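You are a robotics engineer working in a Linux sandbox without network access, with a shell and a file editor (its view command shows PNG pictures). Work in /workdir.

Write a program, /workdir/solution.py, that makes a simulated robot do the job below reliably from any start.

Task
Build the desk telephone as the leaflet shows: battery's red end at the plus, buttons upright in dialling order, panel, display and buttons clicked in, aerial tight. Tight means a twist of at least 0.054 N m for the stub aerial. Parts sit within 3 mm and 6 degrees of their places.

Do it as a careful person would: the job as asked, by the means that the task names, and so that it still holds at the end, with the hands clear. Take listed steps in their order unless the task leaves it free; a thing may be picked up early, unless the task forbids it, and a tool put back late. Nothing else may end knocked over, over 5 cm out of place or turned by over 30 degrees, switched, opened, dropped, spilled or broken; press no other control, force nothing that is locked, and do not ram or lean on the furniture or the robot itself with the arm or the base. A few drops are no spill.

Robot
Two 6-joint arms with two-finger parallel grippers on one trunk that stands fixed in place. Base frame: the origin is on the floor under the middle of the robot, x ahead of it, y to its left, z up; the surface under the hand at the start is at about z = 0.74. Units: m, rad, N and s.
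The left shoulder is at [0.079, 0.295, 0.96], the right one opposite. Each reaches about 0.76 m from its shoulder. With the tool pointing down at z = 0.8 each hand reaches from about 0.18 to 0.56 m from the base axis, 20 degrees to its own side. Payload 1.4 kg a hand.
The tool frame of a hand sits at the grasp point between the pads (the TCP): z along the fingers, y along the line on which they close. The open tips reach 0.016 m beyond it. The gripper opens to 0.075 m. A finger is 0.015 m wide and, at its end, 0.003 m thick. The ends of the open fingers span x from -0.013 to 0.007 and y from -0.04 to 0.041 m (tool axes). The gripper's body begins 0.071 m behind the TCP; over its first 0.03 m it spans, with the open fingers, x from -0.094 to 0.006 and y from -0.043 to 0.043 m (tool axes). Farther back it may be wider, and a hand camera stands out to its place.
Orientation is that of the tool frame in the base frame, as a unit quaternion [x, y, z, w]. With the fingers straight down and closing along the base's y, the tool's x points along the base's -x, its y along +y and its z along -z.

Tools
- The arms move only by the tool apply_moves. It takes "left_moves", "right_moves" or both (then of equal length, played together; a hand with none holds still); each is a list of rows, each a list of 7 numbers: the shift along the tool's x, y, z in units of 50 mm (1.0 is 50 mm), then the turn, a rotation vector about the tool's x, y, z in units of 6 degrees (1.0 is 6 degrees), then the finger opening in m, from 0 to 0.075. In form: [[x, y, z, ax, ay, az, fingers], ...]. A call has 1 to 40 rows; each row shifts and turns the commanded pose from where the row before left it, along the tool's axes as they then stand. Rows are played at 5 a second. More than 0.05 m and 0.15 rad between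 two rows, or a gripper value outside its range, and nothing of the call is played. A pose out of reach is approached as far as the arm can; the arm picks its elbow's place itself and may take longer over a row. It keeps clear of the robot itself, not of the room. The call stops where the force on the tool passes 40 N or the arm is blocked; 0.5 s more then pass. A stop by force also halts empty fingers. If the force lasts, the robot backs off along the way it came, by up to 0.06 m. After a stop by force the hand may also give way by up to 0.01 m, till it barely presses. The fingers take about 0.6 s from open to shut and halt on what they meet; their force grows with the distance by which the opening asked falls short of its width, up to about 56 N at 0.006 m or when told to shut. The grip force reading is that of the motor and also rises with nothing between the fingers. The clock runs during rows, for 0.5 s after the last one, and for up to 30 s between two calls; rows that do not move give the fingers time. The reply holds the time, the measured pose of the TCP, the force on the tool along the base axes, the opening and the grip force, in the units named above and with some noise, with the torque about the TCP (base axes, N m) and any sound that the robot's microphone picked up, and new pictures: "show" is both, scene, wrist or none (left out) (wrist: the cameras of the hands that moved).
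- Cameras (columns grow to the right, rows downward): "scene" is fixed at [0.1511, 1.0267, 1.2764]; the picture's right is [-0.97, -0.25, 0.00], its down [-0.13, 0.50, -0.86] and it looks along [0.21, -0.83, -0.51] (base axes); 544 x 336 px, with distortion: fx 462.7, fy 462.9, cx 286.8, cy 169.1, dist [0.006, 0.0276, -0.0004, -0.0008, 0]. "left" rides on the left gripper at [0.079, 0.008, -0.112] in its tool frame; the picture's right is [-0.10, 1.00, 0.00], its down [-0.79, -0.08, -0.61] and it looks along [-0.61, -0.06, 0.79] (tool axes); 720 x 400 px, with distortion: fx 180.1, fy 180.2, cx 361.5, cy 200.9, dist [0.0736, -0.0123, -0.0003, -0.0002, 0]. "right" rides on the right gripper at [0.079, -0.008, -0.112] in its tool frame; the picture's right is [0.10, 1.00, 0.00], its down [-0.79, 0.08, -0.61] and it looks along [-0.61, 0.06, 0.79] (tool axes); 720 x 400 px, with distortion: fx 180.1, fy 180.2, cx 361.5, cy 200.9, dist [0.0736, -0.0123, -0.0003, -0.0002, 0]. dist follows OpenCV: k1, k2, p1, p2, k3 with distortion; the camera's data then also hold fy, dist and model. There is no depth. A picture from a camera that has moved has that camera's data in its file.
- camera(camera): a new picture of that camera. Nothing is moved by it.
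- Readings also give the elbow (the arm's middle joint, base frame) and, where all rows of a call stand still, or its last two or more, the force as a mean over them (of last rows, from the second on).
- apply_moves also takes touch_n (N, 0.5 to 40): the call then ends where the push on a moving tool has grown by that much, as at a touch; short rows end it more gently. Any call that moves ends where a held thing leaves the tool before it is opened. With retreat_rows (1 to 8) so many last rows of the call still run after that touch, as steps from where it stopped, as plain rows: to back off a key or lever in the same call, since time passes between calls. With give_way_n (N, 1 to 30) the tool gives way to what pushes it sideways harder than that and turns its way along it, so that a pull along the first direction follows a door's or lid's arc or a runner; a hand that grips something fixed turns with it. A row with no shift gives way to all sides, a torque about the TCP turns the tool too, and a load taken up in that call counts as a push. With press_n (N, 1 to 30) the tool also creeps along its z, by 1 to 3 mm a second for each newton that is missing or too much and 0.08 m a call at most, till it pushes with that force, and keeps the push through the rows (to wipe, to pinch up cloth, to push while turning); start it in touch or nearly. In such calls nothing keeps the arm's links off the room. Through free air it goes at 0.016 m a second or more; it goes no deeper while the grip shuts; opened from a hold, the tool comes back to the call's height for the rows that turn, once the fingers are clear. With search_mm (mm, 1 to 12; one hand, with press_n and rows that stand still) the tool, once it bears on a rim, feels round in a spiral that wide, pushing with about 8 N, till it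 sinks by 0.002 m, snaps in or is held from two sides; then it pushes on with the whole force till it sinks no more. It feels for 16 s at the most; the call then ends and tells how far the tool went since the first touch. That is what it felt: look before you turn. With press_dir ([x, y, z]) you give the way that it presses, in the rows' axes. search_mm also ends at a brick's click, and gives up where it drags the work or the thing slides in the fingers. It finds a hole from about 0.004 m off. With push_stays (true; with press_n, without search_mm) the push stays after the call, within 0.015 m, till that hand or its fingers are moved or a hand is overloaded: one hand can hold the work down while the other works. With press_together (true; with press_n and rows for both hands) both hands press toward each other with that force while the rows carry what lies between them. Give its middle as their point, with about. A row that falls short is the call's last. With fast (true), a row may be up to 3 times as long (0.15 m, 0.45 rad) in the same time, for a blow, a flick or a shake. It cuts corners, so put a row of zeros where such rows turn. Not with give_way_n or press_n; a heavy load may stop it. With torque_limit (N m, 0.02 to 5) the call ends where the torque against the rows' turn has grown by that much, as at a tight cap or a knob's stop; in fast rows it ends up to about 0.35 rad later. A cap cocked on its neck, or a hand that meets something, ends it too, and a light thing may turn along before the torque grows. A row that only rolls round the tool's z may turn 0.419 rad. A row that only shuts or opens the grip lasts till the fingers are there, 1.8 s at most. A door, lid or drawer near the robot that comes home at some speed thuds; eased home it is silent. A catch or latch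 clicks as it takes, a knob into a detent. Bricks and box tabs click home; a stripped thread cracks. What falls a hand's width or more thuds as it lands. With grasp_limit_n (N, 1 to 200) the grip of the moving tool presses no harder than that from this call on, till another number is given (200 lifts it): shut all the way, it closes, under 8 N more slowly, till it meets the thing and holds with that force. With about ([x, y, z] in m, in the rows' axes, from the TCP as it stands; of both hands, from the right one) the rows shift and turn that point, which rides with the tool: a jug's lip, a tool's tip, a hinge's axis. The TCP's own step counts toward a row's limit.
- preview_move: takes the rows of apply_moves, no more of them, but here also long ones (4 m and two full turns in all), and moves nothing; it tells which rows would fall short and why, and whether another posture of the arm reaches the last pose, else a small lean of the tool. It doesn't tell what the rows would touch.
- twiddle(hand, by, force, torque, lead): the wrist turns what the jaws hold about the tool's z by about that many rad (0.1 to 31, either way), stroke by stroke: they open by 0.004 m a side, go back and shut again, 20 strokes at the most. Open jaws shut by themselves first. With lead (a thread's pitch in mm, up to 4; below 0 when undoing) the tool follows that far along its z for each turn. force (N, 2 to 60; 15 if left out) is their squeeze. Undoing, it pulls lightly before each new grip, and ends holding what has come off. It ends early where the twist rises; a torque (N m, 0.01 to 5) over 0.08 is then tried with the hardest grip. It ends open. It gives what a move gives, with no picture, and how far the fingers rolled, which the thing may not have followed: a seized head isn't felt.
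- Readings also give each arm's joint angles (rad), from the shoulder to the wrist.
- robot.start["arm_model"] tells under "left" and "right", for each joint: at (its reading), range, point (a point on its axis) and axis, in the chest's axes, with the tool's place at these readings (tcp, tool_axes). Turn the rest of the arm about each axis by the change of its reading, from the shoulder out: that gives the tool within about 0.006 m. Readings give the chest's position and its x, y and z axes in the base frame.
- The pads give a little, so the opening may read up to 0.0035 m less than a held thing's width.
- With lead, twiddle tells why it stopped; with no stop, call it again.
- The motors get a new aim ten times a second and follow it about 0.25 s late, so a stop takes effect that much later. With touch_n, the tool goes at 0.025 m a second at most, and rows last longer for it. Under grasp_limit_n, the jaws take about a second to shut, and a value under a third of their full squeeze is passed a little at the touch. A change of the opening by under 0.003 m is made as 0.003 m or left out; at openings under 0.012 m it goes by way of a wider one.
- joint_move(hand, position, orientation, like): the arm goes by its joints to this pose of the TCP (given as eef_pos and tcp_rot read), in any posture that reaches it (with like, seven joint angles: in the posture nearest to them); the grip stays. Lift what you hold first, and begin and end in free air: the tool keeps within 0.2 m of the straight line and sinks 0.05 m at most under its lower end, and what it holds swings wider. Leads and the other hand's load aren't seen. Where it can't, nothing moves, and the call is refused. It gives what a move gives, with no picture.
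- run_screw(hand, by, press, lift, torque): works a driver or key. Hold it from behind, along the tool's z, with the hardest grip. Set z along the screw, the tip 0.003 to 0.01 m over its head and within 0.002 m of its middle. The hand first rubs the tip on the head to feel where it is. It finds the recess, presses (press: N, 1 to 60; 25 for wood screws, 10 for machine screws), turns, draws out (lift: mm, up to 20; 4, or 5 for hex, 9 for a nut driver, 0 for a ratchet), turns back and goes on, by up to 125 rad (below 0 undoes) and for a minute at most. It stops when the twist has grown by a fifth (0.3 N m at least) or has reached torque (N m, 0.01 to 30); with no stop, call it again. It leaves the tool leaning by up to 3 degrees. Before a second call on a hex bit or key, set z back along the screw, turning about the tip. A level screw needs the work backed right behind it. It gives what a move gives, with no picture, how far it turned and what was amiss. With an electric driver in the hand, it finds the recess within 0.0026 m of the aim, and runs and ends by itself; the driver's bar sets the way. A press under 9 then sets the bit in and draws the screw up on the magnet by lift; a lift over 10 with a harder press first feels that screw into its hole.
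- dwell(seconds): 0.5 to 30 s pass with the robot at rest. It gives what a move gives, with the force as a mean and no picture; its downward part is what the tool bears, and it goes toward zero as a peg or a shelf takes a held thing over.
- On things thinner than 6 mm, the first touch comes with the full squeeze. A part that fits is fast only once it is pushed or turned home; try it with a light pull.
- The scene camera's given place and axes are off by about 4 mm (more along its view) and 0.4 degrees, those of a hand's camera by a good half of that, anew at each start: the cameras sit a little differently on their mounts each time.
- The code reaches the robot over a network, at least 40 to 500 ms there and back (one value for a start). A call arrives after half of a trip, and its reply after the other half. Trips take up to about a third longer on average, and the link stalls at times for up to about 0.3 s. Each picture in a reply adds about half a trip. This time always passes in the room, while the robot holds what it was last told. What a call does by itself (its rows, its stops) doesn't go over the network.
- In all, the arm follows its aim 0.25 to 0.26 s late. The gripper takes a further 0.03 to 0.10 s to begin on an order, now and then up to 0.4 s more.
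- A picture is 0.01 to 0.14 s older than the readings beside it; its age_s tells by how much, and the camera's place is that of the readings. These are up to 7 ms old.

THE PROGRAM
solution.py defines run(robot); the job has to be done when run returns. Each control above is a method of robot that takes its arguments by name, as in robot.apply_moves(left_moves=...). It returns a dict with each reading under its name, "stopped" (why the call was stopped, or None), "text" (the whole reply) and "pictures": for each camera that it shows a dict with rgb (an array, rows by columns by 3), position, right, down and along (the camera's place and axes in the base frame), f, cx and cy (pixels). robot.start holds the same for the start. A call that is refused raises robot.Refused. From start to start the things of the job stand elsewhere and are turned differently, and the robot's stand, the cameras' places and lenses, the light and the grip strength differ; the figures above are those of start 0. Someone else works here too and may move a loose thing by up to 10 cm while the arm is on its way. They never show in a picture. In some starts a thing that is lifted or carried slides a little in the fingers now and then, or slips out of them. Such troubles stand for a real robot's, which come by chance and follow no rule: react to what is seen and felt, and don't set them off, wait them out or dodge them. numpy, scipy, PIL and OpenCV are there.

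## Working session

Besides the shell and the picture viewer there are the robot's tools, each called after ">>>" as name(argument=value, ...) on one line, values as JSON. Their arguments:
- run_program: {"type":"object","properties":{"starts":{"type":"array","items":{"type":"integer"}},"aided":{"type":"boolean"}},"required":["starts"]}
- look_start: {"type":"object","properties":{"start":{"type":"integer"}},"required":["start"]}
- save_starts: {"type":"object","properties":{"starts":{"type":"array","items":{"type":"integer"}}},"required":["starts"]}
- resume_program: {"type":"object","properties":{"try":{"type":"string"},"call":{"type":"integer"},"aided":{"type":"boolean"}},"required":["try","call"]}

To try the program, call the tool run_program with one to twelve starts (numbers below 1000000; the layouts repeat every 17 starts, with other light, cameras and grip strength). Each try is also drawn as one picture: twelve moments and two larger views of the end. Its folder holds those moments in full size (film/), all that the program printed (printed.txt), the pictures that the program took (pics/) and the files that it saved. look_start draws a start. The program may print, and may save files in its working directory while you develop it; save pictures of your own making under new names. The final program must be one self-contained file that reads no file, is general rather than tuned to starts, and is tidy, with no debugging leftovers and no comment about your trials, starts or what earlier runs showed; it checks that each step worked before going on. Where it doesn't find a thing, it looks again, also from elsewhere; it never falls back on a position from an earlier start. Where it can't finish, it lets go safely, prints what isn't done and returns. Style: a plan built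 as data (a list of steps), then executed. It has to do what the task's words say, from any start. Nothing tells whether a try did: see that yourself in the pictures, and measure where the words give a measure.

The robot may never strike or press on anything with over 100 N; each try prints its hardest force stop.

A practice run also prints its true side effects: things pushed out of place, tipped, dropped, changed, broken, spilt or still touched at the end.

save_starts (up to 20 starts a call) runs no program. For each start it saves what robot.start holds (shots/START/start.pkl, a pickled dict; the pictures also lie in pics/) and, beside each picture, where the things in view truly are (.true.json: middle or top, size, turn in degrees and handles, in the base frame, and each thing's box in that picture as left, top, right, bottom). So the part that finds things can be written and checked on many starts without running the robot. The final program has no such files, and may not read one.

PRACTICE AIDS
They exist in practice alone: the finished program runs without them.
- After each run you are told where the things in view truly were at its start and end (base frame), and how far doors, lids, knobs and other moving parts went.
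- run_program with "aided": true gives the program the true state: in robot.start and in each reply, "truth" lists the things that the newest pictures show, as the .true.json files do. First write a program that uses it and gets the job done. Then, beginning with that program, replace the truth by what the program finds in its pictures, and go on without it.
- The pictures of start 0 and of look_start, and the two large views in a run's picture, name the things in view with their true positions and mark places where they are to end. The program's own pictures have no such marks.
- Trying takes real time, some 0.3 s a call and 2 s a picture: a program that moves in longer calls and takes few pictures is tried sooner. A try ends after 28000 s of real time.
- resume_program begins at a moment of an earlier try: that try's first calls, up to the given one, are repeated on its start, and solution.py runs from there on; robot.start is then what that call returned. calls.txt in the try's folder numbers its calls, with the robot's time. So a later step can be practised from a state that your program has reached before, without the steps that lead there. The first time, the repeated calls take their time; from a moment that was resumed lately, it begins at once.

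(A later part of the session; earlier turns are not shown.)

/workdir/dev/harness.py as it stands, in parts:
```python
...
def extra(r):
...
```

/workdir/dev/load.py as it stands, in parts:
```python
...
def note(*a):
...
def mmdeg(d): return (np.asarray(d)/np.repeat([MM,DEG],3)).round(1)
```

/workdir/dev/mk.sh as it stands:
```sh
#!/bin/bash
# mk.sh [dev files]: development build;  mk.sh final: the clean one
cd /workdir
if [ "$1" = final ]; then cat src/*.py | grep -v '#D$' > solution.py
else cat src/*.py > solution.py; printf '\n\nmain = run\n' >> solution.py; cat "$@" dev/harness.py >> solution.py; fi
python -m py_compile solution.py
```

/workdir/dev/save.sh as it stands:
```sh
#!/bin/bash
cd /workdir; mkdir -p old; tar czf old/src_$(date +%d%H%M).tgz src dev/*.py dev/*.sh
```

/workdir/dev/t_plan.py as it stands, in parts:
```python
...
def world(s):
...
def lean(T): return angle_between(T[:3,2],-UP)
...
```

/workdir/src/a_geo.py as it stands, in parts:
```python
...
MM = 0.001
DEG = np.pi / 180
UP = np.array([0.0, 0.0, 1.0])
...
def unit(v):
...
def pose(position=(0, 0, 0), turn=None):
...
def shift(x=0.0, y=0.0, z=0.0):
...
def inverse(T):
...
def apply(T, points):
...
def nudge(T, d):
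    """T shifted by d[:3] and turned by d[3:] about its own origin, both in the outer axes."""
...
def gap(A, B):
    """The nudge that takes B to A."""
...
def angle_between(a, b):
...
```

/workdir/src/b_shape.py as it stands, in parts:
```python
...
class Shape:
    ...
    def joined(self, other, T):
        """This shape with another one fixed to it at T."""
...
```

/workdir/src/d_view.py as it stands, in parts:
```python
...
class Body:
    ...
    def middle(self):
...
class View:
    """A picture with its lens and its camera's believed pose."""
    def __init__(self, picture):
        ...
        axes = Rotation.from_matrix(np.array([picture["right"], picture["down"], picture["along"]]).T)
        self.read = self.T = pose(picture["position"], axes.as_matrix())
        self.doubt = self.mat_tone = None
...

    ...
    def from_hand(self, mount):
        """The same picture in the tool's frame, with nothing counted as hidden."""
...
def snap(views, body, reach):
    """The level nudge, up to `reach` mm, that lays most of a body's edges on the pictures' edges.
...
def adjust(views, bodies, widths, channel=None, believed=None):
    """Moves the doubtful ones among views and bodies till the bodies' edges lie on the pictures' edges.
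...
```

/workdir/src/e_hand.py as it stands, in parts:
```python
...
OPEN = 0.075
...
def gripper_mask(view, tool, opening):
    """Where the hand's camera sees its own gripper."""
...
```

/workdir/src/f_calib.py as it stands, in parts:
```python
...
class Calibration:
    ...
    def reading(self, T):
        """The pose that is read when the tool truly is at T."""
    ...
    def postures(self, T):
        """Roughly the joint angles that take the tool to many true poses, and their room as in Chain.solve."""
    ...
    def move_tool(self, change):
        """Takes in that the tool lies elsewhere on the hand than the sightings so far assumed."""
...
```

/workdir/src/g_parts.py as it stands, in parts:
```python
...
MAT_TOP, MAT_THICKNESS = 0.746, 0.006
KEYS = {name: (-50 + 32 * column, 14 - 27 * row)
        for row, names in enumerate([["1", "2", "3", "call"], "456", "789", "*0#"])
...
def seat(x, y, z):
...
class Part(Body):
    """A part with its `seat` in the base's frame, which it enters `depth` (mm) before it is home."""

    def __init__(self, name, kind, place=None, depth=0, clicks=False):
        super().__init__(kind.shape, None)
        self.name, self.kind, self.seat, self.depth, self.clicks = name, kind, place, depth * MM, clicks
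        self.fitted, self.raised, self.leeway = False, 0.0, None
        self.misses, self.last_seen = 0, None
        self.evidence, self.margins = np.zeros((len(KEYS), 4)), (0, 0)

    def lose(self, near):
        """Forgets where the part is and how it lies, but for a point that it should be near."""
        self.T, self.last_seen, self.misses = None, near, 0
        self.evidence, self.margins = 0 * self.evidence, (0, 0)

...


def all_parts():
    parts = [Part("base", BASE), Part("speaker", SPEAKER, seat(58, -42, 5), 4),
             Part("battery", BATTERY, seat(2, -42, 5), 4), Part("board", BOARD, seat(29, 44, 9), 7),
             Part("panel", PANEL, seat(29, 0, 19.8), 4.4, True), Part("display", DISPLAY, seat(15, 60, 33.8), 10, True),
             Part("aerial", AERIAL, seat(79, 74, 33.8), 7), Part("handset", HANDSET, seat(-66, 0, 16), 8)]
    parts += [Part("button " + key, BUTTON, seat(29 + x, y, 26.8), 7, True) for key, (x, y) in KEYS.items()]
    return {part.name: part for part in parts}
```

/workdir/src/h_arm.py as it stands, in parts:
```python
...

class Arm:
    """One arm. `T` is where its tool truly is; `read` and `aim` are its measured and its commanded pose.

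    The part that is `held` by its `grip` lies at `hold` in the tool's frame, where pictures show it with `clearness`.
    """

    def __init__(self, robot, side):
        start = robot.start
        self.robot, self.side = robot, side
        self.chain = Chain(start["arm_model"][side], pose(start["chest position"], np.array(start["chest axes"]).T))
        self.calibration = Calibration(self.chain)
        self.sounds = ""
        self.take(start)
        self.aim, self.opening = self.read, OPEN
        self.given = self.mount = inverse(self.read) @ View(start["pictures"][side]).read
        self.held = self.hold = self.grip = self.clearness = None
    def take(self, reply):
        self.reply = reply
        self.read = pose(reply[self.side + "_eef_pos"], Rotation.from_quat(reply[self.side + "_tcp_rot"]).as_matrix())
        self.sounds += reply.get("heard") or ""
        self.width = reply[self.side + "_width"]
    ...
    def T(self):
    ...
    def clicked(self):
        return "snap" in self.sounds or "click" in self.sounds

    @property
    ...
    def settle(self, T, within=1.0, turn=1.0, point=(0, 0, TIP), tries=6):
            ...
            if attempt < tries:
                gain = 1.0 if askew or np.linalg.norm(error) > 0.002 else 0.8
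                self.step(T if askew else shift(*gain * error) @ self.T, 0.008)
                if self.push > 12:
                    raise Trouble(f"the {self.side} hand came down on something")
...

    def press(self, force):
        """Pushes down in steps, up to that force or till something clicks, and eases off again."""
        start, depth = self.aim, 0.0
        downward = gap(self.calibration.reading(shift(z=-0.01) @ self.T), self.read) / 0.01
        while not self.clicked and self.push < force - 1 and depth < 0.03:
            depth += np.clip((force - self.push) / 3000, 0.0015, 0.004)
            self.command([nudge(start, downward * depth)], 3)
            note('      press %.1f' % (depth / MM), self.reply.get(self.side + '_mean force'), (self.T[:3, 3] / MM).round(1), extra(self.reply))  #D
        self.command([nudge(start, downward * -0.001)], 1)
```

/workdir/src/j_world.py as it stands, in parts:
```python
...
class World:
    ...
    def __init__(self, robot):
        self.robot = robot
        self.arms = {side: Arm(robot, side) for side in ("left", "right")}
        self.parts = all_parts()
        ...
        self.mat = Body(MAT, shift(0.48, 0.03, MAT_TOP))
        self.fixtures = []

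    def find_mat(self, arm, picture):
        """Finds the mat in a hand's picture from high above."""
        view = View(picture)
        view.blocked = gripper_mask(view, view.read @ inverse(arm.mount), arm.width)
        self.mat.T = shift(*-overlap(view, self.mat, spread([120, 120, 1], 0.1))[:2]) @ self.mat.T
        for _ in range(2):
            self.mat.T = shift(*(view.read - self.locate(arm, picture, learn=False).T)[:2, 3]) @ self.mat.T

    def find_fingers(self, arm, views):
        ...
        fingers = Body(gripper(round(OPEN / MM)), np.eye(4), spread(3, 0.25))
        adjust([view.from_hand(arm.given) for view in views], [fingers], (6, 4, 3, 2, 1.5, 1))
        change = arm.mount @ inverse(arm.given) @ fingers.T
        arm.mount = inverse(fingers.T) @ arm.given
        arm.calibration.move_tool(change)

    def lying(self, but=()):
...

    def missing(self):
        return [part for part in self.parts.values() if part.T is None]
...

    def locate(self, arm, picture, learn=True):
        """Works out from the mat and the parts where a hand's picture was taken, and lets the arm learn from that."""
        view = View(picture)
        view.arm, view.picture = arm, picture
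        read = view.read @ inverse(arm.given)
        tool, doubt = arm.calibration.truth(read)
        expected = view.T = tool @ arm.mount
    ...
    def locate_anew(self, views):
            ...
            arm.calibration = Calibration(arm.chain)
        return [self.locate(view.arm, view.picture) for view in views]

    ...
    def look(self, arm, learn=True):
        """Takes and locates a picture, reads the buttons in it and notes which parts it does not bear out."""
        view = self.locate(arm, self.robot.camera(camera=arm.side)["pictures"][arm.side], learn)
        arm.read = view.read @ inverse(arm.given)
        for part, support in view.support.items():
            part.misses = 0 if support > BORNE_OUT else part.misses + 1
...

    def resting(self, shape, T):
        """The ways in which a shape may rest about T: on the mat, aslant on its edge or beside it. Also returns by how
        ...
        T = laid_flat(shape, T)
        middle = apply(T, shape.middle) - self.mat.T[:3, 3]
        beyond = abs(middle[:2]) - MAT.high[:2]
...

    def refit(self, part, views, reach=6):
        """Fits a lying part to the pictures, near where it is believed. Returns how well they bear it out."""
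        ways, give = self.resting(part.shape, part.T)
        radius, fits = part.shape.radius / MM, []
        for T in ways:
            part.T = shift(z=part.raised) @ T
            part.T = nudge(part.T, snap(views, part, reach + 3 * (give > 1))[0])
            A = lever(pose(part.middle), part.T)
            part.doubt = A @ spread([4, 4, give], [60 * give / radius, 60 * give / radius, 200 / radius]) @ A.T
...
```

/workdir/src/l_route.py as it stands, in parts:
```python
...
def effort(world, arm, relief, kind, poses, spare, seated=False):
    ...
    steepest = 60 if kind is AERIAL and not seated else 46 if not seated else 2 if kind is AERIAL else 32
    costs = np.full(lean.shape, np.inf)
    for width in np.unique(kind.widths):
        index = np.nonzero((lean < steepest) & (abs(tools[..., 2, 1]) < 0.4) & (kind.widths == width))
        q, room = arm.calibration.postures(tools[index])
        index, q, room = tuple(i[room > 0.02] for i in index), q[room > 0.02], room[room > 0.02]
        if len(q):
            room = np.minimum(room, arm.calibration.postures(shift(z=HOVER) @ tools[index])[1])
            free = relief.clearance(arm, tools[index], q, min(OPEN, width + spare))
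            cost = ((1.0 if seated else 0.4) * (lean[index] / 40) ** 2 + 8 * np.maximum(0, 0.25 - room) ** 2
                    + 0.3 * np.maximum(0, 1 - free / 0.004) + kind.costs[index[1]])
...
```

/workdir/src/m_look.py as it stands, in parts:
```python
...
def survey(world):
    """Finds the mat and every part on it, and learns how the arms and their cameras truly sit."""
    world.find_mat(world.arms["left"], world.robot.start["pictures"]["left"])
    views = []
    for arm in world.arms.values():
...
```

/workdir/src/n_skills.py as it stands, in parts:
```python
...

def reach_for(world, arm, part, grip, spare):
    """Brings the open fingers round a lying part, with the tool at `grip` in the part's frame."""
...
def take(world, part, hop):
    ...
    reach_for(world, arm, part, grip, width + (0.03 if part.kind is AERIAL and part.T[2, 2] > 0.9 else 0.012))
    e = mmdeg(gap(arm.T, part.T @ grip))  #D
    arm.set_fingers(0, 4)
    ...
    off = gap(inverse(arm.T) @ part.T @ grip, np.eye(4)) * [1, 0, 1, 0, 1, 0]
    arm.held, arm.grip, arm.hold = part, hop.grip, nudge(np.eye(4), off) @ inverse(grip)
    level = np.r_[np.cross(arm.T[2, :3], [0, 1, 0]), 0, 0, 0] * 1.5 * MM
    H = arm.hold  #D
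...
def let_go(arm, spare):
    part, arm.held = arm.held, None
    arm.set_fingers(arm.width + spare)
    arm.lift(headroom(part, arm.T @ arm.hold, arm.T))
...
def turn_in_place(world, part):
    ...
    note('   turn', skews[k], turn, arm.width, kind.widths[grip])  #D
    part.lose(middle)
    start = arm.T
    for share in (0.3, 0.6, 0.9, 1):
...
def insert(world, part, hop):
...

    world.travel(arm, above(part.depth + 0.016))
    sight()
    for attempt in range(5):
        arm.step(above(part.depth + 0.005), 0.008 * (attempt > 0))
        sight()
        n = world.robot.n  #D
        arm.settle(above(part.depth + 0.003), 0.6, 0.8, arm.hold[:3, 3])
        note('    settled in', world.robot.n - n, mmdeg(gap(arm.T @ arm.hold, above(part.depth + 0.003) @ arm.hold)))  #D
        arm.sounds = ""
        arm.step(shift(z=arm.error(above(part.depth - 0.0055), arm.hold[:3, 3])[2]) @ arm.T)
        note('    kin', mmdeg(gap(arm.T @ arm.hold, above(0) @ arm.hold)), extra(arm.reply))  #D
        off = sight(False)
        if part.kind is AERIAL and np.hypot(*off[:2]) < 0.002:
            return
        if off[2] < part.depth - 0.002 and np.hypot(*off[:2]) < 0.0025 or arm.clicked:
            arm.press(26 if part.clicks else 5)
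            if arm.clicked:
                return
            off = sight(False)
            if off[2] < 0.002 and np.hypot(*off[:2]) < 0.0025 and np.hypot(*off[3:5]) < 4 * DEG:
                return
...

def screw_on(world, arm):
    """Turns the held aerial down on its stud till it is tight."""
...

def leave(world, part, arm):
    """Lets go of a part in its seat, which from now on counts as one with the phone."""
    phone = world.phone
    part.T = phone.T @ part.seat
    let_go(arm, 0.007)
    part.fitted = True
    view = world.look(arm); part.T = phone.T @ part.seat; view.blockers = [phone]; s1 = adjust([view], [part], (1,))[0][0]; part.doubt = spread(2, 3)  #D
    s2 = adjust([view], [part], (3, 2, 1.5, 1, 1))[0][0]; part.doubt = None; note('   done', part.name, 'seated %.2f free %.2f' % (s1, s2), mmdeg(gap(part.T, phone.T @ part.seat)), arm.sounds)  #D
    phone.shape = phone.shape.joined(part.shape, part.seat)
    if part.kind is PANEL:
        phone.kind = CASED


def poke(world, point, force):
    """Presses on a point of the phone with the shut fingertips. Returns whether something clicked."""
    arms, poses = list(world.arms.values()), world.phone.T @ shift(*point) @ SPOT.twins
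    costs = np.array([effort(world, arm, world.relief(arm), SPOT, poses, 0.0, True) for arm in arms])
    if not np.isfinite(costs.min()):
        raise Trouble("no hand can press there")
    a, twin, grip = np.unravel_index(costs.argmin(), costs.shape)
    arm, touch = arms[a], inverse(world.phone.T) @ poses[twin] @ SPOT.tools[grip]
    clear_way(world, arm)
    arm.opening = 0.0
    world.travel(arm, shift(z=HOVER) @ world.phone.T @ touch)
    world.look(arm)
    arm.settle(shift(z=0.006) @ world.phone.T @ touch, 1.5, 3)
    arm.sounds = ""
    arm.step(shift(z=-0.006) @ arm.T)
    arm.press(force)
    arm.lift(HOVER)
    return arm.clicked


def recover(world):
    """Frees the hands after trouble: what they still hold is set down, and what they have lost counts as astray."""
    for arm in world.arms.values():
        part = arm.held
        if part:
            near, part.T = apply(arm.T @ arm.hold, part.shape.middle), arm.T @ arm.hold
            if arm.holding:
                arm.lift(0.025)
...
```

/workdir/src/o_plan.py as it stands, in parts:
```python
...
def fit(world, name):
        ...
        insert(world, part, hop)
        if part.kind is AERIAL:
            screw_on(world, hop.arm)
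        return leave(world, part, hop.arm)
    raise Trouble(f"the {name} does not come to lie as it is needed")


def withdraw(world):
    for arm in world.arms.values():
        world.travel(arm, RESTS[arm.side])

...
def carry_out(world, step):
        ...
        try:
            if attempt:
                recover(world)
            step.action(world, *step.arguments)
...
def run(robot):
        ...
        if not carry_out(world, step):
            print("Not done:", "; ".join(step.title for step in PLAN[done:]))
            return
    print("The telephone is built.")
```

```bash
cd /workdir; dev/save.sh >/dev/null 2>&1; python - <<'E'
import re
def sub(f,a,b,n=1):
    s=open('src/'+f).read(); assert s.count(a)>=1,(f,a); open('src/'+f,'w').write(s.replace(a,b) if n==0 else s.replace(a,b,n))
sub('d_view.py','self.read = self.T = pose(','self.T = pose(')
sub('h_arm.py','self.given = self.mount = inverse(self.read) @ View(start["pictures"][side]).read','self.mount = inverse(self.read) @ View(start["pictures"][side]).T')
sub('j_world.py','''        view.blocked = gripper_mask(view, view.read @ inverse(arm.mount), arm.width)
''','''        view.blocked = gripper_mask(view, read, arm.width)
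''')
sub('j_world.py','def find_mat(self, arm, picture):','def find_mat(self, arm, picture, read):')
sub('j_world.py','shift(*(view.read - self.locate(arm, picture, learn=False).T)[:2, 3])','shift(*(view.T - self.locate(arm, picture, read, False).T)[:2, 3])')
sub('j_world.py','''        adjust([view.from_hand(arm.given) for view in views], [fingers], (6, 4, 3, 2, 1.5, 1))
        change = arm.mount @ inverse(arm.given) @ fingers.T
        arm.mount = inverse(fingers.T) @ arm.given
        arm.calibration.move_tool(change)
''','''        adjust([view.from_hand(arm.mount) for view in views], [fingers], (6, 4, 3, 2, 1.5, 1))
        arm.mount = inverse(fingers.T) @ arm.mount
        arm.calibration.move_tool(fingers.T)
''')
sub('j_world.py','def locate(self, arm, picture, learn=True):','def locate(self, arm, picture, read, learn=True):')
sub('j_world.py','''        view.arm, view.picture = arm, picture
        read = view.read @ inverse(arm.given)
''','''        view.source = arm, picture, read
''')
sub('j_world.py','self.locate(view.arm, view.picture) for','self.locate(*view.source) for')
sub('j_world.py','''        view = self.locate(arm, self.robot.camera(camera=arm.side)["pictures"][arm.side], learn)
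        arm.read = view.read @ inverse(arm.given)
''','''        arm.command([], 1, show="wrist")
        view = self.locate(arm, arm.reply["pictures"][arm.side], arm.read, learn)
''')
sub('m_look.py','''    world.find_mat(world.arms["left"], world.robot.start["pictures"]["left"])
''','''    start = world.robot.start
    world.find_mat(world.arms["left"], start["pictures"]["left"], tool_reading(start, "left"))
''')
sub('h_arm.py','''class Arm:''','''def tool_reading(reply, side):
    return pose(reply[side + "_eef_pos"], Rotation.from_quat(reply[side + "_tcp_rot"]).as_matrix())


class Arm:''')
sub('h_arm.py','''pose(reply[self.side + "_eef_pos"], Rotation.from_quat(reply[self.side + "_tcp_rot"]).as_matrix())''','tool_reading(reply, self.side)')
sub('h_arm.py','''        return "snap" in self.sounds or "click" in self.sounds
''','''        return len(re.findall("snap|click", self.sounds)) > self.sounds.count("pop")
''')
sub('h_arm.py','''                gain = 1.0 if askew or np.linalg.norm(error) > 0.002 else 0.8
                self.step(T if askew else shift(*gain * error) @ self.T, 0.008)
''','''                sideways = unit(np.cross(UP, self.T[:3, 3] - self.chain.points[0]))
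                held_back = (error - sideways * (sideways @ error)) * (0.4 if np.linalg.norm(error) < 0.004 else 0)
                self.step(shift(*-held_back) @ (T if askew else shift(*error) @ self.T), 0.008)
''')
s=open('src/h_arm.py').read()
s=s[:s.index('    def press(self')]+'''    def press(self, force):
        """Pushes down in steps, up to that force or till something clicks."""
        start, depth = self.aim, 0.0
        downward = gap(self.calibration.reading(shift(z=-0.01) @ self.T), self.read) / 0.01
        while not self.clicked and self.push < force - 1 and depth < 0.035:
            depth += np.clip((force - self.push) / 3000, 0.0015, 0.004)
            self.command([nudge(start, downward * depth)], 3)
            note('      press %.1f' % (depth / MM), self.reply.get(self.side + '_mean force'), (self.T[:3, 3] / MM).round(1), extra(self.reply))  #D

    def ease(self):
        """Takes back most of a push, but never so much that the hand pulls."""
        if self.push > 5:
            self.command([nudge(self.read, gap(self.aim, self.read) * 4 / self.push)], 2)
'''
open('src/h_arm.py','w').write(s)
E
grep -n "\.arm\b\|\.picture\b\|\.given" src/*.py dev/snap.py dev/replay.py; cat dev/snap.py dev/replay.py | head -60; sed -n 75,256p src/d_view.py | grep -n "^def \|\"\"\"" ; grep -h "heard" runs/01*/calls.txt | head -3
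```

```text
src/n_skills.py:28:    arm, width = hop.arm, part.kind.widths[hop.grip]
src/n_skills.py:106:    arm, phone = hop.arm, world.phone
src/o_plan.py:11:        set_down(world, hop.arm, hop.end @ base.kind.tools[hop.grip if hop.release is None else hop.release])
src/o_plan.py:32:            set_down(world, hop.arm, hop.end @ part.kind.tools[hop.release])
src/o_plan.py:36:            screw_on(world, hop.arm)
src/o_plan.py:37:        return leave(world, part, hop.arm)
"snap(run): replays a run; returns {call: (view, world copy, side)} for every located picture. overlay() draws edges."
import sys; sys.path.insert(0,'/workdir/dev')
from replay import *
from sheet import sheet
def snap(run,stop=None,entry='main'):
    d=rundir(run); m=module(d); F=Fake(d,stop); out={}; last=[]
    ol=m.World.locate
    def locate(self,arm,picture,*a,**k):
        v=ol(self,arm,picture,*a,**k); last[:]=[F.k,v,self,arm]; return v
    m.World.locate=locate
    def hook(k,name,kw):
        if last:
            n,v,W,arm=last; last.clear()
            out[n]=types.SimpleNamespace(view=v,side=arm.side,T={k:(None if p.T is None else p.T.copy()) for k,p in W.parts.items()},shape={k:p.shape for k,p in W.parts.items()},
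                 held=arm.held and arm.held.name,hold=arm.hold,mount=arm.mount,width=arm.width,tool=v.T@m.inverse(arm.mount),mat=W.mat,W=W)
    F.hook=hook
    cwd=os.getcwd(); os.chdir('/tmp')
    with contextlib.redirect_stdout(io.StringIO()):
        try: getattr(m,entry)(m.Rec(F))
        except BaseException as e: hook(0,0,0)
    os.chdir(cwd)
    return m,out
def overlay(view,bodies,box=None,z=4,centre=None,size=(160,120)):
    im=cv2.resize((255*(view.rgb/255.)**.75).astype(np.uint8),None,fx=z,fy=z,interpolation=cv2.INTER_CUBIC)
    for b,c in zip(bodies,[(255,0,0),(255,255,0),(0,255,255),(255,0,255),(0,255,0)]*9):
        i=view.seen(b)
        for p in view.project(b.shape.points[i]@b.T[:3,:3].T+b.T[:3,3]): cv2.circle(im,tuple(np.round(((p+.5)*z-.5)*8).astype(int)),8,c,-1,cv2.LINE_AA,3)
    if centre is not None:
        u,v=view.project(np.asarray(centre)); im=cv2.getRectSubPix(im,(int(size[0]*z),int(size[1]*z)),(float(u*z),float(v*z)))
    return im[::-1,::-1].copy()
"Replays a recorded run through its own solution.py; snapshots of the world at each call"
import sys,glob,pickle,copy,cv2,numpy as np,types,io,contextlib,os
sys.path.insert(0,'/workdir/dev'); from pv import files
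class End(BaseException): pass
class Fake:
    class Refused(Exception): pass
    def __init__(s,d,stop=None):
        s.start,s.log=pickle.load(open(d+'/rec.pkl','rb')); s.F=files(d); s.k=0; s.stop=stop; s.hook=None
    def __getattr__(s,name):
        def call(**kw):
            if s.hook: s.hook(s.k,name,kw)
            if s.k>=len(s.log) or s.k==s.stop: raise End()
            n,kw0,r=s.log[s.k]; s.k+=1
            if n!=name: print('diverged at',s.k,n,name); raise End()
            r=copy.deepcopy(r)
            for p in r.get('pictures',{}).values(): p['rgb']=cv2.imread(s.F[s.k])[...,::-1].copy()
            return r
        return call
def rundir(run): return sorted(glob.glob(f'/workdir/runs/{run}*'))[0]
def module(d):
    m=types.ModuleType('sol'); sys.modules['sol']=m; exec(compile(open(d+'/solution.py').read(),d+'/solution.py','exec'),m.__dict__); return m
1:        """The same picture in the tool's frame, with nothing counted as hidden."""
24:        """Which points lie in the picture and are not behind the gripper."""
44:        """The indices of a body's edge points that should show."""
53:        """Looks across a body's edges, `reach` pixels to either side, in half pixels."""
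80:        """For edge points: the points, the pixels to the likeliest edge across them, its strength, their shares
81:        and the pixels across per metre."""
88:def agreement(views, body, changes, reach):
89:    """How much of a body's edges lies on the pictures' edges after each of many nudges about its middle, of up to
90:    `reach` mm, and how much edge there was to see."""
104:def snap(views, body, reach):
105:    """The level nudge, up to `reach` mm, that lays most of a body's edges on the pictures' edges.
108:    """
119:def adjust(views, bodies, widths, channel=None, believed=None):
120:    """Moves the doubtful ones among views and bodies till the bodies' edges lie on the pictures' edges.
124:    """
162:def overlap(view, mat, doubt):
163:    """The nudge of the camera, within its doubt, that lays the mat's outline most tightly round the picture's blue."""
181:def grid(*axes):
```

```bash
cd /workdir; sed -n '/^def read_button/,$p' src/ka_read.py; sed -n '/^#8[89][0-9] /p;/^#9[0-2][0-9] /p' runs/019_start54/notes.txt | grep -v "seen mat" | cut -c1-420 | head -30; grep -h "done panel\|done display" runs/019*/notes.txt; grep -h "^#[0-9]* hop button" runs/019*/notes.txt | awk '{print $6,$7,$8,$9}' | tr '\n' ';'
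```

```text
def read_button(view, part):
    """Adds what a picture shows to a button's evidence for each key and each of the four ways round."""
    if np.linalg.norm(view.T[:3, 3] - part.middle) > 0.25 or not view.shows(part.middle[None])[0]:
        return
    own = copy.copy(view)
    own.blockers = [body for body in view.blockers if body is not part]
    seen = Body(part.shape, part.T, spread(1.5, 1))
    if adjust([own], [seen], (1.5, 1, 1))[0][0] < 0.35:
        return
    green = view.tints(view.sample(apply(seen.T, BUTTON.paint[0][0])[None], view.tones))[..., GREEN].mean()
    part.evidence[list(KEYS).index("call")] += CERTAIN * np.clip(4 * green - 1, -1, 1)
    for end in (0, 2):
        votes = [legible(own, part, seen.T @ flip) for flip in FLIPS[end:end + 2]]
        if votes[0] is not None and votes[1] is not None:
            floor = max(np.max(votes), 0) - CERTAIN
            part.evidence[:, end:end + 2] += np.maximum(np.transpose(votes), floor) - max(floor, 0)


def name_buttons(world):
    """Gives the loose buttons the names and the ways round that suit the evidence best.

    Each gets `margins`: by how much it is sure which end is its top, and which button it is and which way it faces.
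    """
    loose = [part for part in world.parts.values() if part.kind is BUTTON and not part.fitted]
    places = [(part.name, part.seat) for part in loose]
    keys = [list(KEYS).index(name.split()[1]) for name, _ in places]
    scores = np.array([part.evidence.max(1)[keys] for part in loose]).reshape(len(loose), len(loose))

    def best(table):
        pairs = linear_sum_assignment(table, maximize=True)
        return pairs[1], table[pairs].sum()

    choice, total = best(scores)
    for k, (part, j) in enumerate(zip(loose, choice)):
        part.name, part.seat = places[j]
        world.parts[part.name] = part
        way = part.evidence[keys[j]].argmax()
        part.evidence = part.evidence[:, np.arange(4) ^ way]
        part.T = part.T if part.T is None else part.T @ FLIPS[way]
        others = scores.copy()
        others[k, j] -= 1000
        own = part.evidence[keys[j]]
        part.margins = own[0] - own[2:].max(), min(own[0] - own[1:].max(), total - best(others)[1])
#882     settled in 4 [ 0.3 -0.4  0.9 -0.2  0.   0.4]
#883     kin [ 0.2 -1.8  6.1 -0.5 -0.2  0.3] 
#884       held 0.50 -> 0.50 [-0.1 -0.   0.2  0.  -0.  -0. ]
#884       wide 0.50 [-0.1 -0.   0.2  0.  -0.  -0. ]
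#884     sight off [-1.6 -1.3  6.9 -0.5 -0.2  0.4] push 8.39
#887       held 0.62 -> 0.62 [-0.2 -0.   0.1  0.  -0.2 -0. ]
#887     sight off [-4.1 -2.4 15.3 -0.6  0.4  0.4] push 0.42
#889     settled in 2 [ 0.4 -0.2 -1.  -0.2 -0.1 -0.1]
#890     kin [ 0.1 -2.1  5.5 -0.5 -0.2 -0.3] 
#891       held 0.51 -> 0.51 [-0.1 -0.   0.2 -0.   0.  -0. ]
#891     sight off [-1.3 -1.8  6.8 -0.4 -0.3 -0.3] push 9.36
#894       held 0.65 -> 0.65 [-0.1 -0.1  0.2  0.1 -0.  -0. ]
#894     sight off [-4.1 -2.6 16.8 -0.4  0.4 -0.3] push 0.46
#899     settled in 5 [ 0.4  0.4  1.1 -0.4  0.3 -0.2]
#900     kin [-0.9 -2.5  5.6 -0.9  0.2 -0.1] 
#901       held 0.51 -> 0.51 [-0.1 -0.1  0.2  0.1 -0.  -0. ]
#901     sight off [-2.2 -1.9  6.9 -0.8  0.2 -0.2] push 8.01
#904       held 0.61 -> 0.62 [-0.2 -0.1  0.1  0.  -0.2 -0. ]
#904     sight off [-3.7 -3.  14.5 -0.9  0.4 -0.2] push 0.25
#906     settled in 2 [ 0.3 -0.  -0.4 -0.   0.  -0.2]
#907     kin [ 0.2  0.3  2.2  0.1 -0.  -0.2] 
#908       held 0.52 -> 0.52 [-0.4  0.   0.1 -0.  -0.5 -0. ]
#908     sight off [-0.2  0.6  3.   0.2  0.   0.2] push 1.15
#909       press 1.5 [0.77, 0.68, 3.9] [387.7  36.9 831.6] 
#911   twiddle the arm has no room for the strokes fingers rolled: 3.648 | strokes: 5 | stopped: the arm has no room for the strokes {'stopped': 'the arm has no room for the strokes', 't': 1568.2, 'fingers rolled': 3.648, 'strokes': 5} [ -4.2   2.   -3.5   5.4   4.2 148.1] lag0 [ 0.1  1.7 -1.1  0.8 -0.1  0.1] w 0.0125 [-0.02, 0.02, 0.02] [0.9, 0.8, 1.1]
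#913   twiddle the arm has no room for the strokes fingers rolled: 0.052 | strokes: 3 | stopped: the arm has no room for the strokes {'stopped': 'the arm has no room for the strokes', 't': 1593.3, 'fingers rolled': 0.052, 'strokes': 3} [-2.3  4.3 -2.5  1.   1.9 11.2] lag0 [ 0.1  1.7 -1.1  0.8 -0.1  0.1] w 0.0127 [-0.02, -0.06, 0.04] [3.9, 4.1, -0.9]
#915   twiddle the arm has no room for the strokes fingers rolled: 0.052 | strokes: 3 | stopped: the arm has no room for the strokes {'stopped': 'the arm has no room for the strokes', 't': 1617.5, 'fingers rolled': 0.052, 'strokes': 3} [-1.7  3.7 -1.  -0.4  0.2 -6.4] lag0 [ 0.1  1.7 -1.1  0.8 -0.1  0.1] w 0.013 [0.16, -0.12, 0.07] [4.2, 3.8, 0.3]
#917   twiddle the arm has no room for the strokes fingers rolled: 0.052 | strokes: 3 | stopped: the arm has no room for the strokes {'stopped': 'the arm has no room for the strokes', 't': 1642.5, 'fingers rolled': 0.052, 'strokes': 3} [ 1.  -0.5 -1.6  0.6  0.  -4.4] lag0 [ 0.1  1.7 -1.1  0.8 -0.1  0.1] w 0.013 [0.11, -0.03, 0.04] [-2.1, -2.4, 0.0]
#919   twiddle the arm has no room for the strokes fingers rolled: 0.052 | strokes: 3 | stopped: the arm has no room for the strokes {'stopped': 'the arm has no room for the strokes', 't': 1666.7, 'fingers rolled': 0.052, 'strokes': 3} [ 1.3 -1.8 -2.8 -0.   0.7 -0.6] lag0 [ 0.1  1.7 -1.1  0.8 -0.1  0.1] w 0.0133 [-0.02, -0.1, 0.0] [2.8, 3.0, -0.2]
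#923    done aerial seated 0.51 free 0.64 [-0.3 -1.1 -0.  -0.2  0.4 -0.2] 
#154    done panel seated 0.30 free 0.73 [ 0.4 -1.   1.2  0.   0.2  0.1] 
#215    done display seated 0.77 free 0.91 [-0.5 -0.5  0.8 -0.6  0.6 -0.2] snap
#164    done panel seated 0.43 free 0.61 [-0.3 -1.8 -0.2 -0.3 -0.   0.5] snap
#229    done display seated 0.85 free 0.92 [-0.2  0.1  1.1 -0.5  0.5 -0.1] 
None [216. 216.] ;15 [48. 36.] ;None [27. 17.] ;181 [36. 12.] ;58 [36. 12.] ;None [18. 18.] ;None [156. 153.] ;15 [24. 12.] ;None [26. 19.] ;None [120. 74.] ;147 [118. 12.] ;58 [118. 12.] ;None [18. 18.] ;19 [120. 115.] ;None [18. 18.] ;10 [106. 59.] ;58 [106. 59.] ;None [18. 18.] ;18 [72. 69.] ;None [18. 18.] ;9 [82. 12.] ;58 [82. 12.] ;None [18. 16.] ;18 [132. 126.] ;None [18. 18.] ;63 [103. 53.] ;58 [103. 53.] ;None [30. 21.] ;15 [12. 12.] ;None [20. 20.] ;None [24. 24.] ;None [96. 96.] ;None [36. 36.] ;None [18. 18.] ;None [72. 72.] ;None [18. 18.] ;None [68. 46.] ;63 [55. 12.] ;15 [55. 12.] ;None [24. 21.] ;None [132. 128.] ;195 [129. 0.] ;
```

```bash
cd /workdir; python - <<'E'
import re
def sub(f,a,b,n=1):
    s=open('src/'+f).read(); assert s.count(a)>=1,(f,a); open('src/'+f,'w').write(s.replace(a,b) if n==0 else s.replace(a,b,n))
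def between(f,a,b,new):
    s=open('src/'+f).read(); i=s.index(a); j=s.index(b,i) if b else len(s); open('src/'+f,'w').write(s[:i]+new+s[j:])
# parts
sub('g_parts.py','''    """A part with its `seat` in the base's frame, which it enters `depth` (mm) before it is home."""

    def __init__(self, name, kind, place=None, depth=0, clicks=False):
        super().__init__(kind.shape, None)
        self.name, self.kind, self.seat, self.depth, self.clicks = name, kind, place, depth * MM, clicks
        self.fitted, self.raised, self.leeway = False, 0.0, None
        self.misses, self.last_seen = 0, None
''','''    """A part with its `seat` in the base's frame, which it enters `depth` (mm) before it is home.

    One that clicks in has a `spot` to press on. `misses` counts the pictures in a row that have not borne it out, and
    `fumbles` the times that the fingers have failed to take it.
    """

    def __init__(self, name, kind, place=None, depth=0, spot=None):
        super().__init__(kind.shape, None)
        self.name, self.kind, self.seat, self.depth, self.spot = name, kind, place, depth * MM, spot
        self.fitted, self.raised, self.leeway = False, 0.0, None
        self.misses, self.fumbles, self.last_seen = 0, 0, None
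''')
between('g_parts.py','def all_parts',None,'''def all_parts():
    parts = [Part("base", BASE), Part("speaker", SPEAKER, seat(58, -42, 5), 4),
             Part("battery", BATTERY, seat(2, -42, 5), 4), Part("board", BOARD, seat(29, 44, 9), 7),
             Part("panel", PANEL, seat(29, 0, 19.8), 4.4, seat(-2, 0.5, 14)),
             Part("display", DISPLAY, seat(15, 60, 33.8), 10, seat(0, 0, 18)),
             Part("aerial", AERIAL, seat(79, 74, 33.8), 7), Part("handset", HANDSET, seat(-66, 0, 16), 8)]
    parts += [Part("button " + key, BUTTON, seat(29 + x, y, 26.8), 7, seat(0, 0, 17)) for key, (x, y) in KEYS.items()]
    return {part.name: part for part in parts}
''')
# world
sub('j_world.py','''        self.fixtures = []
''','''        self.fixtures = []
        self.daring = 0  # by how many steps the margins for grips are cut
''')
between('j_world.py','    def resting(self','        middle = apply(T, shape.middle) - self.mat','''    def on_phone(self, part):
        return (part is not self.phone and self.phone.T is not None and covered([self.phone], part.middle[None])[0]
                and apply(part.T, part.shape.hull)[:, 2].min() > MAT_TOP + 0.003)

    def resting(self, part):
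        """The ways in which a part may rest about where it is believed: on the phone, on the mat, aslant on the mat's
        edge or beside it. Also returns by how much (mm) their heights are in doubt."""
        if self.on_phone(part):
            return [part.T], 1.5
        shape, T = part.shape, shift(z=part.raised) @ laid_flat(part.shape, part.T)
''')
sub('j_world.py','''    def refit(self, part, views, reach=6):
        """Fits a lying part to the pictures, near where it is believed. Returns how well they bear it out."""
        ways, give = self.resting(part.shape, part.T)
        radius, fits = part.shape.radius / MM, []
        for T in ways:
            part.T = shift(z=part.raised) @ T
            part.T = nudge(part.T, snap(views, part, reach + 3 * (give > 1))[0])
''','''    def refit(self, part, views, reach=6, as_before=False):
        """Fits a lying part to the pictures, near where it is believed and, if `as_before`, resting as it did.
        Returns how well they bear it out."""
        ways, give = ([part.T], 0.4) if as_before else self.resting(part)
        radius, fits = part.shape.radius / MM, []
        for part.T in ways:
            part.T = nudge(part.T, snap(views, part, reach + 3 * (give > 1.5))[0])
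''')
# route
sub('l_route.py','''    costs = np.full(lean.shape, np.inf)
''','''    steepest, costs = steepest + 4 * world.daring * (steepest > 2), np.full(lean.shape, np.inf)
''')
sub('l_route.py','''        q, room = arm.calibration.postures(tools[index])
        index,''','''        q, room = arm.calibration.postures(tools[index])
        room += 0.04 * world.daring
        index,''')
sub('l_route.py','''arm.calibration.postures(shift(z=HOVER) @ tools[index])[1])
            free = relief.clearance(arm, tools[index], q, min(OPEN, width + spare))
''','''arm.calibration.postures(shift(z=HOVER) @ tools[index])[1] + 0.04 * world.daring)
            free = relief.clearance(arm, tools[index], q, min(OPEN, width + spare)) + 0.0015 * world.daring
''')
# skills
between('n_skills.py','def reach_for','    e = mmdeg(gap(arm.T','''def reach_for(world, arm, part, grip, opening):
    """Brings the open fingers round a lying part, with the tool at `grip` in the part's frame."""
    clear_way(world, arm)
    arm.opening = min(OPEN, opening)
    world.travel(arm, shift(z=headroom(part, part.T, part.T @ grip)) @ part.T @ grip)
    before = part.T
    support = world.refit(part, [world.look(arm)], as_before=True)
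    note(' take', part.name, arm.side, 'lean %.0f' % angle_between(arm.T[:3, 2], -UP), 'sup %.2f' % support, mmdeg(gap(part.T, before)))  #D
    part.misses = 1
    if support < 0.45:
        part.T = before
        raise Trouble(f"the {part.name} is not where it was")
    goal = shift(z=0.0015 * min(2, part.fumbles)) @ part.T @ grip
    part.fumbles += 1
    arm.step(shift(z=0.010) @ goal)
    arm.settle(goal, 1.2, 1.2)


def take(world, part, hop):
    """Grips a lying part, learns how it sits in the fingers and lifts it a little."""
    arm, width, grip = hop.arm, part.kind.widths[hop.grip], part.kind.tools[hop.grip]
    part.T = hop.start
    reach_for(world, arm, part, grip, width + (0.03 if part.kind is AERIAL and part.T[2, 2] > 0.9 else 0.012))
''')
sub('n_skills.py','''    arm.held, arm.grip, arm.hold = part, hop.grip, nudge(np.eye(4), off) @ inverse(grip)
''','''    arm.held, arm.grip, arm.hold, part.fumbles = part, hop.grip, nudge(np.eye(4), off) @ inverse(grip), 0
''')
sub('n_skills.py','''    part, arm.held = arm.held, None
    arm.set_fingers''','''    arm.ease()
    part, arm.held = arm.held, None
    arm.set_fingers''')
sub('n_skills.py','''    part.lose(middle)
    start''','''    part.lose(middle)
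    part.fumbles, start''')
sub('n_skills.py','part.fumbles, start = arm.T','part.fumbles, start = 0, arm.T')
between('n_skills.py','    world.travel(arm, above(part.depth + 0.016))','def screw_on','''    world.travel(arm, above(part.depth + 0.016))
    sight()
    world.sounds.clear()
    for attempt in range(5):
        arm.step(above(part.depth + 0.005), 0.008 * (attempt > 0))
        sight()
        n = world.robot.n  #D
        arm.settle(above(part.depth + 0.003), 0.6, 0.8, arm.hold[:3, 3])
        note('    settled in', world.robot.n - n, mmdeg(gap(arm.T @ arm.hold, above(part.depth + 0.003) @ arm.hold)))  #D
        arm.step(shift(z=arm.error(above(part.depth - 0.0055), arm.hold[:3, 3])[2]) @ arm.T)
        note('    kin', mmdeg(gap(arm.T @ arm.hold, above(0) @ arm.hold)), extra(arm.reply))  #D
        arm.press(6)
        off = sight(False)
        if arm.clicked or off[2] < part.depth - 0.002 and np.hypot(*off[:2]) < 0.0025:
            return
        arm.lift(max(0.012, part.depth + 0.006 - off[2]))
    raise Trouble(f"the {part.name} does not go in")


''')
between('n_skills.py','def leave','def recover','''def leave(world, part, arm):
    """Lets go of a part in its seat and makes sure, if need be from several sides, that it has stayed there."""
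    phone = world.phone
    part.T, part.raised = phone.T @ part.seat, 0.0
    part.trust(3)
    let_go(arm, 0.007)
    views = [world.look(arm)]
    while True:
        part.T = phone.T @ part.seat
        support = world.refit(part, views, 4)
        off = gap(part.T, phone.T @ part.seat)
        note('   done', part.name, '%.2f' % support, mmdeg(off), world.sounds)  #D
        if arm.clicked or support > BORNE_OUT and np.linalg.norm(off[:3]) < 0.0027 and np.linalg.norm(off[3:]) < 5 * DEG:
            return
        view = look_at(world, part.middle[None], before=views) if len(views) < 3 else None
        if not view:
            part.misses = int(support < 0.5)
            raise Trouble(f"the {part.name} has not stayed in its seat")
        views.append(view)


def click_in(world, part):
    """Presses on a part in its seat with the shut fingertips till it clicks."""
    arms, poses = list(world.arms.values()), world.phone.T @ part.seat @ part.spot @ SPOT.twins
    reliefs = [world.relief(arm, but=[part]) for arm in arms]
    costs = np.array([effort(world, arm, relief, SPOT, poses, 0.0, True) for arm, relief in zip(arms, reliefs)])
    if not np.isfinite(costs.min()):
        raise Trouble(f"no hand can press on the {part.name}")
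    a, twin, grip = np.unravel_index(costs.argmin(), costs.shape)
    arm, touch = arms[a], inverse(world.phone.T) @ poses[twin] @ SPOT.tools[grip]
    clear_way(world, arm)
    arm.opening = 0.0
    world.travel(arm, shift(z=HOVER) @ world.phone.T @ touch)
    for force in (28, 35):
        world.look(arm)
        arm.step(shift(z=0.012) @ world.phone.T @ touch)
        arm.settle(shift(z=0.007) @ world.phone.T @ touch, 1.5, 3)
        arm.step(shift(z=-0.006) @ arm.T)
        arm.press(force)
        arm.lift(HOVER)
        if arm.clicked:
            return
    raise Trouble(f"the {part.name} does not click in")


''')
between('n_skills.py','def recover',None,'''def put_aside(world, arm):
    """Sets the held part down at the nearest free place, or else where it was taken from."""
    part = arm.held
    arm.lift(0.025)
    tool, part.T = part.T @ inverse(arm.hold), arm.T @ arm.hold
    places = free_places(world, world.relief(None), part)
    if len(places):
        costs, grips = toppling(part.kind, effort(world, arm, world.relief(arm), part.kind, places, 0.012))
        costs = costs[:, arm.grip] + np.linalg.norm(places[:, :2, 3] - part.T[:2, 3], axis=1)
        if np.isfinite(costs.min()):
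            tool = places[costs.argmin()] @ part.kind.tools[grips[costs.argmin(), arm.grip]]
    set_down(world, arm, tool)


def recover(world):
    """Frees the hands after trouble: what they still hold is set down, and what they have lost counts as astray."""
    for arm in world.arms.values():
        if arm.holding:
            put_aside(world, arm)
        elif arm.held:
            part, arm.held = arm.held, None
            part.lose(apply(arm.T @ arm.hold, part.shape.middle))
        if arm.T[2, 3] < MAT_TOP + 0.1:
            arm.ease()
            arm.set_fingers(max(arm.opening, arm.width + 0.008))
            arm.lift(0.04)
''')
# shared sounds
sub('h_arm.py','def __init__(self, robot, side):','def __init__(self, robot, side, sounds):')
sub('h_arm.py','''        self.sounds = ""
''','')
sub('h_arm.py','self.robot, self.side = robot, side','self.robot, self.side, self.sounds = robot, side, sounds')
sub('h_arm.py','self.sounds += reply.get("heard") or ""','self.sounds += re.findall("[a-z]+", reply.get("heard") or "")')
sub('h_arm.py','len(re.findall("snap|click", self.sounds)) > self.sounds.count("pop")','self.sounds.count("snap") + self.sounds.count("click") > self.sounds.count("pop")')
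sub('h_arm.py','''    The part that is `held`''','''    What is heard is added to `sounds`. The part that is `held`''')
sub('j_world.py','''        self.robot = robot
        self.arms = {side: Arm(robot, side)''','''        self.robot, self.sounds = robot, []
        self.arms = {side: Arm(robot, side, self.sounds)''')
sub('j_world.py','''    def missing(self):''','''    def join(self, part):
        """Lets a part that is home count as one with the phone."""
        part.T, part.fitted = self.phone.T @ part.seat, True
        self.phone.shape = self.phone.shape.joined(part.shape, part.seat)
        if part.kind is PANEL:
            self.phone.kind = CASED

    def missing(self):''')
sub('o_plan.py','''        if part.kind is AERIAL:
            screw_on(world, hop.arm)
        return leave(world, part, hop.arm)
''','''        if part.kind is AERIAL:
            screw_on(world, hop.arm)
        if part.spot is not None:
            hop.arm.press(24)
        leave(world, part, hop.arm)
        if part.spot is not None and not hop.arm.clicked:
            click_in(world, part)
        return world.join(part)
''')
sub('o_plan.py','''        try:
            if attempt:''','''        world.daring = attempt // 2
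        try:
            if attempt:''')
sub('o_plan.py','''            print("Not done:", "; ".join(step.title for step in PLAN[done:]))
            return
''','''            carry_out(world, PLAN[-1])
            print("Not done:", "; ".join(step.title for step in PLAN[done:]))
            return
''')
sub('o_plan.py','''def withdraw(world):
''','''def withdraw(world):
    recover(world)
''')
E
cat > dev/x_aer.py <<'E'
PLAN[:] = [s for s in PLAN if s.title in ("find the parts","set the base in place","fit the panel","fit the display","fit button call","screw on the aerial")]
class Halt(BaseException): pass
def screw_on(world, arm):
    arm.ease(); note('HALT', arm.side, arm.reply[arm.side+'_joint angles']); print('halt at', world.robot.n, arm.side); raise Halt()
def main(robot, run0=run):
    try: run0(robot)
    except Halt: pass
E
dev/mk.sh dev/x_aer.py; grep -n "heard" runs/019_start54/calls.txt | head -3; sed -n '/^class Arm/,/def __init__/p' src/h_arm.py
```

```text
class Arm:
    """One arm. `T` is where its tool truly is; `read` and `aim` are its measured and its commanded pose.

    What is heard is added to `sounds`. The part that is `held` by its `grip` lies at `hold` in the tool's frame, where pictures show it with `clearness`.
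    """

    def __init__(self, robot, side, sounds):
```

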